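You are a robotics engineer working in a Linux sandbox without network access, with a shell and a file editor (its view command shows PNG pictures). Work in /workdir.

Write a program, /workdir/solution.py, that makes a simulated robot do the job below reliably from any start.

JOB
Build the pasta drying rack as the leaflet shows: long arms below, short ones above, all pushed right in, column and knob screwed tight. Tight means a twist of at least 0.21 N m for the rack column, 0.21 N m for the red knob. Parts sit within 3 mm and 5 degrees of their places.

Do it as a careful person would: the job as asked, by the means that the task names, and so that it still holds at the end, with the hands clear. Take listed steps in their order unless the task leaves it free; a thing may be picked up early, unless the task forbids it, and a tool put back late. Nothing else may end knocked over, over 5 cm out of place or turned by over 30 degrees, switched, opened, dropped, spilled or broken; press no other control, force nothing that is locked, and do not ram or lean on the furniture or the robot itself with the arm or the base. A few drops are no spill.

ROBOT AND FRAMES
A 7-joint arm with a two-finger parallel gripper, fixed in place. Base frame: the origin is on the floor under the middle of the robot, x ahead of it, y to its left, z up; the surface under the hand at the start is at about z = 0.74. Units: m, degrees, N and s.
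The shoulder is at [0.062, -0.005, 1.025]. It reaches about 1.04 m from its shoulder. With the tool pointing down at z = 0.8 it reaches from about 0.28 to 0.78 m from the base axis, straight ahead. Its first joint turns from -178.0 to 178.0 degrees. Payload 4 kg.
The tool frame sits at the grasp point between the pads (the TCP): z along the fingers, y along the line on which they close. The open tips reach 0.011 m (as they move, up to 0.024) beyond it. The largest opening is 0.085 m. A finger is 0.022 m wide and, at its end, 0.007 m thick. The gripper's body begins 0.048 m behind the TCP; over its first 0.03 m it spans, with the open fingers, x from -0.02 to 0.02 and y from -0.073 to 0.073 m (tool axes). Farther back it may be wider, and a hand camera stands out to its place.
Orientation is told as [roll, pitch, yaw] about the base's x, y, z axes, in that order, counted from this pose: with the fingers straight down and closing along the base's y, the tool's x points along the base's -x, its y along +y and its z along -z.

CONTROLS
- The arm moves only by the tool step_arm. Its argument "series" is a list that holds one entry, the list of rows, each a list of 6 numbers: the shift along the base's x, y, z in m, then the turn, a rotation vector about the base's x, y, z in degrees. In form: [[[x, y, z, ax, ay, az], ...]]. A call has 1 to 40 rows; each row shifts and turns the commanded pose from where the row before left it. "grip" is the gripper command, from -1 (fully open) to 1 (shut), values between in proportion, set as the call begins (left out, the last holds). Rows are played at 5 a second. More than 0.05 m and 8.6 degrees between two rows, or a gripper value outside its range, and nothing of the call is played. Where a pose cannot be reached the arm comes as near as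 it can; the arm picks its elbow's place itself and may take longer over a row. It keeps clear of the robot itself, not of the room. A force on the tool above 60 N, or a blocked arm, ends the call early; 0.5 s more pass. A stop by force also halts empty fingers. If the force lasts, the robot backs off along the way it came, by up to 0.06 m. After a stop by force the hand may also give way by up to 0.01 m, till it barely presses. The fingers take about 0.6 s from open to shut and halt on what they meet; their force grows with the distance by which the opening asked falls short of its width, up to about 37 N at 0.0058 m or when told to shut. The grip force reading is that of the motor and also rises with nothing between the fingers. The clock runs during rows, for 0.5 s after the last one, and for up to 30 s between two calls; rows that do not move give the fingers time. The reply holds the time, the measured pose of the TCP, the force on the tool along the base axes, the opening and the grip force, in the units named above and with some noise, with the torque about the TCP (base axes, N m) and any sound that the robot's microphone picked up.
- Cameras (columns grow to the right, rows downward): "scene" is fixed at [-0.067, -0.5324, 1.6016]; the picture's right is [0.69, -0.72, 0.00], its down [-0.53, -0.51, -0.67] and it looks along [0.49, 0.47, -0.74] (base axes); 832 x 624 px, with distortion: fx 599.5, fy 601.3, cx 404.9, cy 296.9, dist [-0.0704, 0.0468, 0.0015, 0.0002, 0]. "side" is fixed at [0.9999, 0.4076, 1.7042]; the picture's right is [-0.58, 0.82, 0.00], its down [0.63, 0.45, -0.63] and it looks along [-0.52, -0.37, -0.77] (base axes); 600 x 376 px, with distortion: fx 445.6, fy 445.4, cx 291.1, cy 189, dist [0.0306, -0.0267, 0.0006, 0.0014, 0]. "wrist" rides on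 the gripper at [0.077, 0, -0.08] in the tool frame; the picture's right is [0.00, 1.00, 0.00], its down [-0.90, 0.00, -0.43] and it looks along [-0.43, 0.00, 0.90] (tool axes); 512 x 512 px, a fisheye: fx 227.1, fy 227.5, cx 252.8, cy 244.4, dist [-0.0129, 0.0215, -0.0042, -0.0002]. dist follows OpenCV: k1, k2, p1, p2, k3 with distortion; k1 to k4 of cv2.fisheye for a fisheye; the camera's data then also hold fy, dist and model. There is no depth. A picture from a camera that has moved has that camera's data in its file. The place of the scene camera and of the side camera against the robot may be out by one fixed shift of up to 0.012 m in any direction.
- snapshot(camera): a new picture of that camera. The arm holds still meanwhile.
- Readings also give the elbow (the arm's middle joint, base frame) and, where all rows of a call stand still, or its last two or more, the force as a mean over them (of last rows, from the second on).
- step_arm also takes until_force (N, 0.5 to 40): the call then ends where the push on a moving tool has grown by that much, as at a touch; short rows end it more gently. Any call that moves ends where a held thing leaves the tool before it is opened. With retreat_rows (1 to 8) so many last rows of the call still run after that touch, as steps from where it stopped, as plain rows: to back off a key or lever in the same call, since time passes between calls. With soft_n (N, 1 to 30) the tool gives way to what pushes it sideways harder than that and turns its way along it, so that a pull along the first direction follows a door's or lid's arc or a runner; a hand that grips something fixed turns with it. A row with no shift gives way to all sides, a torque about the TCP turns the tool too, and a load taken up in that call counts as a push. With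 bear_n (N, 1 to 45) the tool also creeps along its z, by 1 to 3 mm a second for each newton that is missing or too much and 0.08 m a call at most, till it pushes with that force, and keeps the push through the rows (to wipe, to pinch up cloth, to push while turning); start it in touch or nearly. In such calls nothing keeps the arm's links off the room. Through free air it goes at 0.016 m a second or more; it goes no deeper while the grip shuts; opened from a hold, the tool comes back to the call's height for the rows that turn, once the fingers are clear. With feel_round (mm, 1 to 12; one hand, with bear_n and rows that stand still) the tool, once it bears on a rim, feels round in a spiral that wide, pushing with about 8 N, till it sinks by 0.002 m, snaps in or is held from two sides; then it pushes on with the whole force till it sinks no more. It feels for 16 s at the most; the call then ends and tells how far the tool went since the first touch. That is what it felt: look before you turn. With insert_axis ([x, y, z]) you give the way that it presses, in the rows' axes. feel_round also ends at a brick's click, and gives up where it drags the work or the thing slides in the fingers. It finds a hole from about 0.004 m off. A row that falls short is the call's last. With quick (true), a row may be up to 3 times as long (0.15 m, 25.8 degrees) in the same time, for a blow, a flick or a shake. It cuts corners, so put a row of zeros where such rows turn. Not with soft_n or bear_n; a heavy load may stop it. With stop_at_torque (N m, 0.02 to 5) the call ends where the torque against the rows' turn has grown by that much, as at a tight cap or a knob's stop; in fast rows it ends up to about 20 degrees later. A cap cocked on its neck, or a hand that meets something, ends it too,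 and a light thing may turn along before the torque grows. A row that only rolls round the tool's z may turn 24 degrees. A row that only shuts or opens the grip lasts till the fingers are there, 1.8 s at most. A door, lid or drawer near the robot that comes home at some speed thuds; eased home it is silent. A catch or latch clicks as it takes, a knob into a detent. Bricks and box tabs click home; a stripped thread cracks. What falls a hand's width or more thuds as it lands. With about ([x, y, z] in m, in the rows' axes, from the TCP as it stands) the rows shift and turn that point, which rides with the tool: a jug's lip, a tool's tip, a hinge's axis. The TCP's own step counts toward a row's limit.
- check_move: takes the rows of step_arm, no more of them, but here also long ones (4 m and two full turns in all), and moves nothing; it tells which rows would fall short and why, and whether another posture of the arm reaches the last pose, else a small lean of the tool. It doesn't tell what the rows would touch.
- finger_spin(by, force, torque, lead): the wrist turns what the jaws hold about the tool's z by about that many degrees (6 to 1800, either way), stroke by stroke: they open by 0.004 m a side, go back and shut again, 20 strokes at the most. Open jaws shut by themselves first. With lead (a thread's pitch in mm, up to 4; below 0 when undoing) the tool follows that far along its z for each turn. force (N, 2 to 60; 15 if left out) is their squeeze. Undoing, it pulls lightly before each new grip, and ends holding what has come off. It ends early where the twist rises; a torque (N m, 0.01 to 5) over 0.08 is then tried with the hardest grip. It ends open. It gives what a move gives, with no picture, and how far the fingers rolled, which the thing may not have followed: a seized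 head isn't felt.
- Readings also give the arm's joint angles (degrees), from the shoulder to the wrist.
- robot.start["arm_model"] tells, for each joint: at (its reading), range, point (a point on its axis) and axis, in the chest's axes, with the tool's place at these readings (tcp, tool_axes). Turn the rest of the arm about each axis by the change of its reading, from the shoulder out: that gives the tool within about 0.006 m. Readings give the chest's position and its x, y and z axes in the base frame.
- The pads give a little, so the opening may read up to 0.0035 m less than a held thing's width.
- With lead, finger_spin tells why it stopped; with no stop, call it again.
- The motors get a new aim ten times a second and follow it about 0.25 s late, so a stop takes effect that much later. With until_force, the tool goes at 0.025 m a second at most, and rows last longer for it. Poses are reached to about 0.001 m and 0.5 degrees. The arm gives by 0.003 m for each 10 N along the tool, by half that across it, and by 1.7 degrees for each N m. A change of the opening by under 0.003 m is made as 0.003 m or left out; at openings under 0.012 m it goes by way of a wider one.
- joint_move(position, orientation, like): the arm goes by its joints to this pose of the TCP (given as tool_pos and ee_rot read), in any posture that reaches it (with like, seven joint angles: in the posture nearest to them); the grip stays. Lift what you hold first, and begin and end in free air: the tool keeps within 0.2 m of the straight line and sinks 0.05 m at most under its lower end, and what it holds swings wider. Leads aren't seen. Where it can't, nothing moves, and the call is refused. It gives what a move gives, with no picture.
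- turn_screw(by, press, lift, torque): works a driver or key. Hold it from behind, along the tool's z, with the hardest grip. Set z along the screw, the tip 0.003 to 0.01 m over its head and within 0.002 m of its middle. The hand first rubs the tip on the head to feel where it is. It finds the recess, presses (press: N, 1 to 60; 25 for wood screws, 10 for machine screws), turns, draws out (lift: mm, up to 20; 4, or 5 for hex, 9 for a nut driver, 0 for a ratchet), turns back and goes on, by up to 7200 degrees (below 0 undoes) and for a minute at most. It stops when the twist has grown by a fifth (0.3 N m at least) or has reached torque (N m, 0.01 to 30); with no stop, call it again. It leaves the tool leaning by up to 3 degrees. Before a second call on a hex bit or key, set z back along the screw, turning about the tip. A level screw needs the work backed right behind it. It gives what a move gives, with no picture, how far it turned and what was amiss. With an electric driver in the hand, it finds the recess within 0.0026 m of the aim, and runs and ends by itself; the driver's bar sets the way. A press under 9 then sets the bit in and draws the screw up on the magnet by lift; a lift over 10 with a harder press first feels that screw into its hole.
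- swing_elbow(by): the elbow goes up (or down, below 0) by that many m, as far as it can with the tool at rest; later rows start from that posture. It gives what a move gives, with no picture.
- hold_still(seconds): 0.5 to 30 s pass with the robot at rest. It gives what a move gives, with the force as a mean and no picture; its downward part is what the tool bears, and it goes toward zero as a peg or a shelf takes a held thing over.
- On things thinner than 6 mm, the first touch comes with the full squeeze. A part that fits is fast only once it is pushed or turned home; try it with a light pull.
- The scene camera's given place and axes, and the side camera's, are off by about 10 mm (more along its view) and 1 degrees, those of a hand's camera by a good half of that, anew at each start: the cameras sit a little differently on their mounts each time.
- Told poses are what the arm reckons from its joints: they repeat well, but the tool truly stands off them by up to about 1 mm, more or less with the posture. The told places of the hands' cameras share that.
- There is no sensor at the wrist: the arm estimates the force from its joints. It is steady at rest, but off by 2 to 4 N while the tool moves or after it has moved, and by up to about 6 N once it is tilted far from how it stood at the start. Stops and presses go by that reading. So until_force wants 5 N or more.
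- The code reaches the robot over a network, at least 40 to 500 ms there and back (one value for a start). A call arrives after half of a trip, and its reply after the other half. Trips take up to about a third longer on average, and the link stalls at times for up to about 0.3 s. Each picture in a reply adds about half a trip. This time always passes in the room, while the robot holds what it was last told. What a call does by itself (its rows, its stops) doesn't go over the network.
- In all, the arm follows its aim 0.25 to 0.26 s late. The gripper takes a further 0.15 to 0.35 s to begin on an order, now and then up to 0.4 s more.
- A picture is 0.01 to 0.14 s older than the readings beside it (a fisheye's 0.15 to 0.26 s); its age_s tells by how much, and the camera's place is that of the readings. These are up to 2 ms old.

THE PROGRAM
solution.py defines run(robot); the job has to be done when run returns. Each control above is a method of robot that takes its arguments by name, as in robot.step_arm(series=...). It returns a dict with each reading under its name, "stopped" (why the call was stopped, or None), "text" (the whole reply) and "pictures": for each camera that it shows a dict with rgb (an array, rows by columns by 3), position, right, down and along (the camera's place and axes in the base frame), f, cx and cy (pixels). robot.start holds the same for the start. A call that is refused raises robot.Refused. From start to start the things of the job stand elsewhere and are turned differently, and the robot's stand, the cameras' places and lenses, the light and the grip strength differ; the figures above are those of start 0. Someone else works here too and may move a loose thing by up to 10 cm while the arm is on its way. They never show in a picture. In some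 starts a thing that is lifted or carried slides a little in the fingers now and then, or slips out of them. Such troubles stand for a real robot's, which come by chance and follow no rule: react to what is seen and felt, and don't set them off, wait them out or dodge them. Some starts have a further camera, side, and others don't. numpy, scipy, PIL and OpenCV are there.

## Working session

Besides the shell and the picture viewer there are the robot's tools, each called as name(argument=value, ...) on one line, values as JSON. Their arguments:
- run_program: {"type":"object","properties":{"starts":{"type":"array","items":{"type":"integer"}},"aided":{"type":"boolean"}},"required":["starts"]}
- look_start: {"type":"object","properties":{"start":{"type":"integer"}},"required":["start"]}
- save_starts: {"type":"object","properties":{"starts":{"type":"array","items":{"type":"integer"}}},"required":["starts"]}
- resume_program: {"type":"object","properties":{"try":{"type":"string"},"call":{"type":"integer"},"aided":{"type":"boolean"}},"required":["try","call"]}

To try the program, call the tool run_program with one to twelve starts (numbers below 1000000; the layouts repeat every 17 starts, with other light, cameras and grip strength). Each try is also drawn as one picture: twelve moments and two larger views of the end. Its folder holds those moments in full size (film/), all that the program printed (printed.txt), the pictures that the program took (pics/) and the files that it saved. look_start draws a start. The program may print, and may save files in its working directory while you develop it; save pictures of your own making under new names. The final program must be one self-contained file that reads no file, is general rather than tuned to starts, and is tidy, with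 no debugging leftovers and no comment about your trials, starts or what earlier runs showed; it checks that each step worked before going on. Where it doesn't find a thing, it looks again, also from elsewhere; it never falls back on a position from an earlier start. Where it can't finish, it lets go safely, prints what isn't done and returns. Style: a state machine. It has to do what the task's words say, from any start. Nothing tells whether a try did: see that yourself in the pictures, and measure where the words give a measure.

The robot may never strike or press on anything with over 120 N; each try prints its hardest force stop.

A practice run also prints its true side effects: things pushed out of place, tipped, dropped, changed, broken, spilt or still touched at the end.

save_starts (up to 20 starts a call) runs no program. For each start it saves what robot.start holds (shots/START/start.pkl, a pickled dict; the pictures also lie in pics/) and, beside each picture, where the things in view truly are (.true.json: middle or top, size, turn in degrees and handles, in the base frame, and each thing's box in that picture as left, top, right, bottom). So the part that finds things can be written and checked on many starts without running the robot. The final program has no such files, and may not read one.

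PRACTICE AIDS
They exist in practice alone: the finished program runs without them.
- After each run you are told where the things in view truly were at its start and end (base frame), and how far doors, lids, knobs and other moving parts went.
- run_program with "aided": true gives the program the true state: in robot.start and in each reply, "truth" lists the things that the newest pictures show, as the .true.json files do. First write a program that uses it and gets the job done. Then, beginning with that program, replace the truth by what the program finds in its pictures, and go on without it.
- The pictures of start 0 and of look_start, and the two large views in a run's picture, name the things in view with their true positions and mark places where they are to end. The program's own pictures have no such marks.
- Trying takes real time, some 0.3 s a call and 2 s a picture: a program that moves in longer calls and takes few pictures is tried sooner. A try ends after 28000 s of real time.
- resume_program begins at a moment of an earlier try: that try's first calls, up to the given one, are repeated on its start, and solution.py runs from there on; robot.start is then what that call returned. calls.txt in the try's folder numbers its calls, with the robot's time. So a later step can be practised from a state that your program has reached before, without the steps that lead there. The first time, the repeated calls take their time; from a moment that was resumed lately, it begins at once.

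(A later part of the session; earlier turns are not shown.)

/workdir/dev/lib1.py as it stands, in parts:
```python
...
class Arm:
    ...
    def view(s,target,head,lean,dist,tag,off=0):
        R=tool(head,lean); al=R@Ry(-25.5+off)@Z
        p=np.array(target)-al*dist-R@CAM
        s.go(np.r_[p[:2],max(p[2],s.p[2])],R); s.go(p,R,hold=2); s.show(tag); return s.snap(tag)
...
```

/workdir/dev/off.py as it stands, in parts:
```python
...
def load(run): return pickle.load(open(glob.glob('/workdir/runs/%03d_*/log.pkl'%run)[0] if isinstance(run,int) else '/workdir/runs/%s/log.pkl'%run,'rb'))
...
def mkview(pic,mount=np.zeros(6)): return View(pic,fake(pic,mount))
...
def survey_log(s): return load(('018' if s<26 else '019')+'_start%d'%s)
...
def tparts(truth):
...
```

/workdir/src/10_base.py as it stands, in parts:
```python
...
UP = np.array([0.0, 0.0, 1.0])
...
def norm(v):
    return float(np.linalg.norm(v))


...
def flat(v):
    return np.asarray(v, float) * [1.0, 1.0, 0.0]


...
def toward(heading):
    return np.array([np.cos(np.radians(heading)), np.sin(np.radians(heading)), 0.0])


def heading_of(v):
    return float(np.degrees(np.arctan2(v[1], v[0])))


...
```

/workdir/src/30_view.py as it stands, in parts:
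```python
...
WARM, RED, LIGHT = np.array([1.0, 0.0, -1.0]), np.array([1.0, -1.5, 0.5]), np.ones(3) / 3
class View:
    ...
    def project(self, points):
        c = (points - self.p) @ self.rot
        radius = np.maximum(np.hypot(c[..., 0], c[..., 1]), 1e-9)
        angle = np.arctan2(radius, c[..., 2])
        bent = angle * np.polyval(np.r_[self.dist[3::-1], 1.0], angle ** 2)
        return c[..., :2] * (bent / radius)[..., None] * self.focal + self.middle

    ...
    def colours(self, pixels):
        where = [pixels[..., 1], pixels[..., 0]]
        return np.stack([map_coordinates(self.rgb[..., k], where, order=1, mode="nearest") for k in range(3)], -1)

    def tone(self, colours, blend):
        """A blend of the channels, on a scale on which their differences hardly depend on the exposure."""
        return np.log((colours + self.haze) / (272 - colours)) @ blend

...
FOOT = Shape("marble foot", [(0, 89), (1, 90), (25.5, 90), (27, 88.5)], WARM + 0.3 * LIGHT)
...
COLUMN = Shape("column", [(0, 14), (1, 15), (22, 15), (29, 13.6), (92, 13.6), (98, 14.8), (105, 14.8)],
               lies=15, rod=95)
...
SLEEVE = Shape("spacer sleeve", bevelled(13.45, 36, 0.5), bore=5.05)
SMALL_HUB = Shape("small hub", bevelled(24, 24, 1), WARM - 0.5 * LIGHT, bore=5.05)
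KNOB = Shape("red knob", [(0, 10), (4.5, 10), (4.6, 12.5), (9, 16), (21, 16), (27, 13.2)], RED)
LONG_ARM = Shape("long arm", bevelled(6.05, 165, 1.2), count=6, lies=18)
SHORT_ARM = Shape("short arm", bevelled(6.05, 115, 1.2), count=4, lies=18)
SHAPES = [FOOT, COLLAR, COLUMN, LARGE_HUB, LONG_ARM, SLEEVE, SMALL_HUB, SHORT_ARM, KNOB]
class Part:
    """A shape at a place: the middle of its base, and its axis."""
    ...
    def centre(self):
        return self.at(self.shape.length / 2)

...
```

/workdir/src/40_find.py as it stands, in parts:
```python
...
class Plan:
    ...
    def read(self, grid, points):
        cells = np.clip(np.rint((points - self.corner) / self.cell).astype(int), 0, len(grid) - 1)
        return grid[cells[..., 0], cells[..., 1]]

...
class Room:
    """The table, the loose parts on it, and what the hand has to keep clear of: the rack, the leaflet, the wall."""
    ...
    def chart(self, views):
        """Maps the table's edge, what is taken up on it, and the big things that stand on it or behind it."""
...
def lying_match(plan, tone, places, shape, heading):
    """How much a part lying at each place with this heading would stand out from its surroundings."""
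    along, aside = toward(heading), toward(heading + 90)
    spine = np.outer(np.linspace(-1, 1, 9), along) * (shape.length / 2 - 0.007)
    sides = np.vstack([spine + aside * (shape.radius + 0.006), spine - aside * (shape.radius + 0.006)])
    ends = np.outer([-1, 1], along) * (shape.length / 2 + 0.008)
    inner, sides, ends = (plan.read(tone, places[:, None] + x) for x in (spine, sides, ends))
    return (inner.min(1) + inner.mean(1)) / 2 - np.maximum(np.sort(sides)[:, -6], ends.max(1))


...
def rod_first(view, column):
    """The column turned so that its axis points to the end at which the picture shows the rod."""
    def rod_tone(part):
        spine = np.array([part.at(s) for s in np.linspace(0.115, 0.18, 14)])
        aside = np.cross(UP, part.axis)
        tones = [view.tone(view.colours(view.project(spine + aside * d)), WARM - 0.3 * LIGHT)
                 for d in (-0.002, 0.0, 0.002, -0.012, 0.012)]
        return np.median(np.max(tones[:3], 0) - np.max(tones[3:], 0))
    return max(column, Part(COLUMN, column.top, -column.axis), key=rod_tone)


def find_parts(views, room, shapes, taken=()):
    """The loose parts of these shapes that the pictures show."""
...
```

View /tmp/a.png

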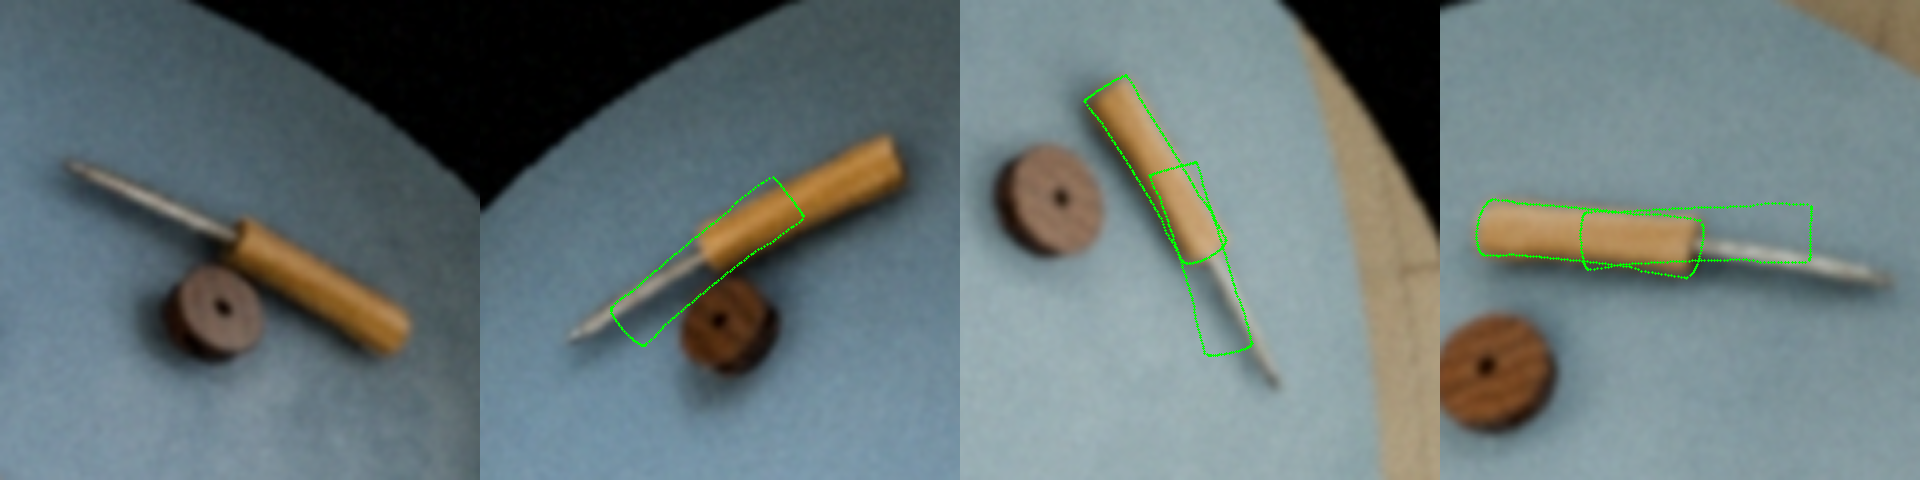

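```bash
cd /workdir && python3 - <<'E'
s=open('src/40_find.py').read()
s=s.replace('''    ends = np.outer([-1, 1], along) * (shape.length / 2 + 0.008)
    inner, sides, ends = (plan.read(tone, places[:, None] + x) for x in (spine, sides, ends))
    return (inner.min(1) + inner.mean(1)) / 2 - np.maximum(np.sort(sides)[:, -6], ends.max(1))
''','''    ends = np.outer([-1, -1, 1, 1], along) * (shape.length / 2 + 0.008) + np.outer([-1, 1, -1, 1], aside) * width
    inner, sides, ends = (plan.read(tone, places[:, None] + x) for x in (spine, sides, ends))
    return (inner.min(1) + inner.mean(1)) / 2 - np.maximum(np.sort(sides)[:, -6], np.sort(ends)[:, -2])
''')
s=s.replace("    along, aside = toward(heading), toward(heading + 90)\n","    along, aside, width = toward(heading), toward(heading + 90), shape.radius - 0.005\n")
a=s.index('    def rod_tone(part):'); b=s.index('    return max(column, Part(')
s=s[:a]+'''    def rod_tone(part):
        spine = part.base + np.outer(np.linspace(0.12, 0.18, 14), part.axis)
        lanes = spine[:, None] + np.outer(np.arange(-9, 10) * 0.002, np.cross(UP, part.axis))
        tones = view.tone(view.colours(view.project(lanes)), WARM)
        return np.median(tones[:, 5:-5] - np.maximum(tones[:, :-10], tones[:, 10:]), axis=0).max()
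'''+s[b:]
open('src/40_find.py','w').write(s)
E
cat > /tmp/t.py <<'E'
exec(open('/workdir/dev/off.py').read())
import time,multiprocessing as mp
def one(s):
    cv2.setNumThreads(1)
    L=survey_log(s); T=tparts(sum([L[k]['truth'] for k in range(5)],[]))
    m=pickle.load(open('/tmp/mount%d.pkl'%s,'rb'))[0]
    V=[mkview(L[k],m) for k in range(1,5)]; room=Room(np.array([0.062,0,0])); t0=time.time(); room.chart(V)
    F=find_parts(V,room,SHAPES); out='%d %.0fs '%(s,time.time()-t0)
    for sh in (FOOT,COLUMN,LONG_ARM,SHORT_ARM):
        f=[p for p in F if p.shape is sh]; t=[p for p in T if p.shape is sh]
        if len(f)!=sh.count: out+=' **%s %d** '%(sh.name,len(f))
        if not f: continue
        d=max(min(norm(flat(a.centre-b.centre)) for b in t) for a in f) if t else 0
        w=min(f,key=lambda p:p.worth)
        out+='%s %s%.0f w%.2f m%.1f z%.0f| '%(sh.name[:7],'**' if d>.02 else '',d*1e3,w.worth,w.match,w.centre[2]*1e3-740)
        if sh is COLUMN and f[0].axis@t[0].axis<0.99: out+='**FLIP**'
    return out
with mp.Pool(2) as P:
    for o in P.imap(one,range(17,34)): print(o,flush=True)
E
OMP_NUM_THREADS=1 python3 /tmp/t.py
```

```text
17 16s marble  1 w0.85 m0.6 z9| column 3 w0.84 m1.0 z11| long ar 2 w0.74 m1.0 z17| short a 2 w0.77 m1.0 z17| 
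18 20s marble  2 w0.86 m0.6 z10| column 3 w0.67 m0.8 z12| long ar 3 w0.67 m0.6 z16| short a 3 w0.59 m0.8 z18| 
19 16s marble  1 w0.87 m0.6 z11| column 4 w0.75 m0.9 z11| long ar 2 w0.61 m0.7 z16| short a 4 w0.65 m0.9 z18| 
20 17s marble  0 w0.70 m0.6 z10| column 1 w0.92 m0.7 z11| long ar 2 w0.75 m0.7 z17| short a 2 w0.70 m0.9 z18| 
21 15s marble  1 w0.88 m0.8 z11| column 1 w0.68 m0.7 z13| long ar 2 w0.60 m0.5 z16| short a 3 w0.70 m0.9 z17| 
22 17s marble  1 w0.94 m0.7 z10| column 3 w0.94 m0.9 z11| long ar 2 w0.56 m0.5 z17| short a 2 w0.67 m0.8 z17| 
23 11s marble  1 w0.94 m1.0 z11| column 2 w0.80 m0.6 z13| long ar 4 w0.72 m0.9 z16| short a 4 w0.72 m0.9 z17| 
24 14s marble  1 w0.71 m0.4 z11| column 1 w0.95 m1.0 z11| long ar 3 w0.37 m0.6 z18| short a 2 w0.56 m0.5 z17| 
25 15s marble  1 w0.94 m1.0 z10| column 1 w0.87 m1.1 z13| long ar 1 w0.53 m0.5 z16| short a 1 w0.65 m0.5 z17| 
26 17s marble  1 w0.93 m0.8 z11| column 3 w0.85 m0.8 z14| long ar 3 w0.64 m0.8 z17| short a 2 w0.51 m0.5 z17| 
27 19s marble  2 w0.88 m0.9 z11| column 3 w0.91 m1.2 z10| long ar 2 w0.73 m1.0 z17| short a 1 w0.58 m0.9 z17| 
28 14s marble  1 w0.84 m0.6 z12| column 3 w0.73 m0.6 z13| long ar 4 w0.60 m0.8 z17| short a 3 w0.75 m0.8 z17| 
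29 16s marble  1 w0.89 m0.7 z10| column 4 w0.77 m0.9 z11| long ar 2 w0.70 m0.9 z17| short a 1 w0.72 m0.8 z17| 
30 16s marble  1 w0.92 m0.6 z11| column 2 w0.89 m1.1 z13| long ar 4 w0.68 m0.8 z17| short a 3 w0.77 m0.7 z18| 
31 17s marble  1 w0.87 m0.8 z11|  **column 0** long ar 2 w0.64 m0.6 z17| short a 5 w0.60 m0.7 z18| 
32 14s marble  1 w0.84 m0.7 z10| column 5 w0.55 m0.9 z14| long ar 1 w0.71 m0.9 z16| short a 1 w0.77 m0.8 z16| 
33 14s marble  1 w0.93 m0.8 z9| column 2 w0.74 m1.0 z14| long ar 2 w0.67 m0.8 z16| short a 4 w0.54 m0.8 z17| 
```

```bash
cd /workdir && python3 - <<'E'
s=open('src/40_find.py').read()
s=s.replace("sides = np.vstack([spine + aside * (shape.radius + 0.006), spine - aside * (shape.radius + 0.006)])","sides = np.vstack([spine + aside * side * (1.4 * shape.radius + 0.004) for side in (1, -1)])")
open('src/40_find.py','w').write(s)
E
cat > /tmp/t.py <<'E'
exec(open('/workdir/dev/off.py').read())
import time,multiprocessing as mp
def one(s):
    cv2.setNumThreads(1)
    L=survey_log(s)
    m=pickle.load(open('/tmp/mount%d.pkl'%s,'rb'))[0]
    V=[mkview(L[k],m) for k in range(1,5)]; room=Room(np.array([0.062,0,0])); room.chart(V)
    F=find_parts(V,room,SHAPES); foot=F[0]
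    pickle.dump(([(SHAPES.index(p.shape),p.base,p.axis) for p in F],room.to_tall,room.to_edge,room.to_taken),open('/tmp/room%d.pkl'%s,'wb'))
    out='%d n%d foot r%.2f '%(s,len(F),norm(flat(foot.base-room.base)))
    for sh in (SLEEVE,SMALL_HUB,KNOB,SHORT_ARM,LONG_ARM):
        d=sorted((norm(flat(p.centre-foot.base)),heading_of(p.centre-foot.base)) for p in F if p.shape is sh)
        out+='%s %s | '%(sh.name[:7],' '.join('%.0f@%.0f'%(a*1e3,b) for a,b in d[:2] if a<.27))
    return out
with mp.Pool(2) as P:
    for o in P.imap(one,range(17,34)): print(o,flush=True)
E
OMP_NUM_THREADS=1 python3 /tmp/t.py
```

```text
17 n17 foot r0.47 spacer   | small h  | red kno  | short a 267@-96 | long ar 221@116 257@112 | 
18 n17 foot r0.60 spacer   | small h  | red kno 188@-26 | short a 206@-73 229@-65 | long ar 265@163 | 
19 n17 foot r0.40 spacer   | small h  | red kno  | short a 234@-44 | long ar 249@124 | 
20 n17 foot r0.34 spacer  213@-100 | small h  | red kno  | short a  | long ar 224@111 261@108 | 
21 n17 foot r0.43 spacer   | small h 187@-38 | red kno  | short a  | long ar 187@131 223@132 | 
22 n17 foot r0.48 spacer   | small h  | red kno 189@-71 | short a  | long ar 196@106 232@103 | 
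23 n17 foot r0.50 spacer   | small h  | red kno 211@-27 | short a 216@-71 255@-72 | long ar 223@137 253@132 | 
24 n17 foot r0.48 spacer   | small h 179@-105 | red kno 256@-73 | short a  | long ar 215@99 252@98 | 
25 n17 foot r0.45 spacer   | small h  | red kno  | short a  | long ar 194@133 226@128 | 
26 n17 foot r0.55 spacer   | small h  | red kno 208@-38 | short a 221@-70 251@-65 | long ar 242@156 | 
27 n17 foot r0.41 spacer   | small h 223@-85 | red kno 246@-61 | short a  | long ar 194@106 231@103 | 
28 n17 foot r0.52 spacer  217@-68 | small h 217@-112 | red kno  | short a  | long ar 248@152 | 
29 n17 foot r0.39 spacer   | small h  | red kno  | short a  | long ar 144@82 183@86 | 
30 n17 foot r0.48 spacer   | small h  | red kno  | short a  | long ar 159@91 195@89 | 
31 n17 foot r0.54 spacer   | small h  | red kno  | short a 228@-60 262@-56 | long ar 193@156 224@149 | 
32 n17 foot r0.50 spacer  182@19 | small h  | red kno  | short a 230@-33 268@-34 | long ar 236@144 266@139 | 
33 n17 foot r0.54 spacer   | small h  | red kno 187@-14 | short a 167@-62 202@-59 | long ar 212@134 249@133 | 
```

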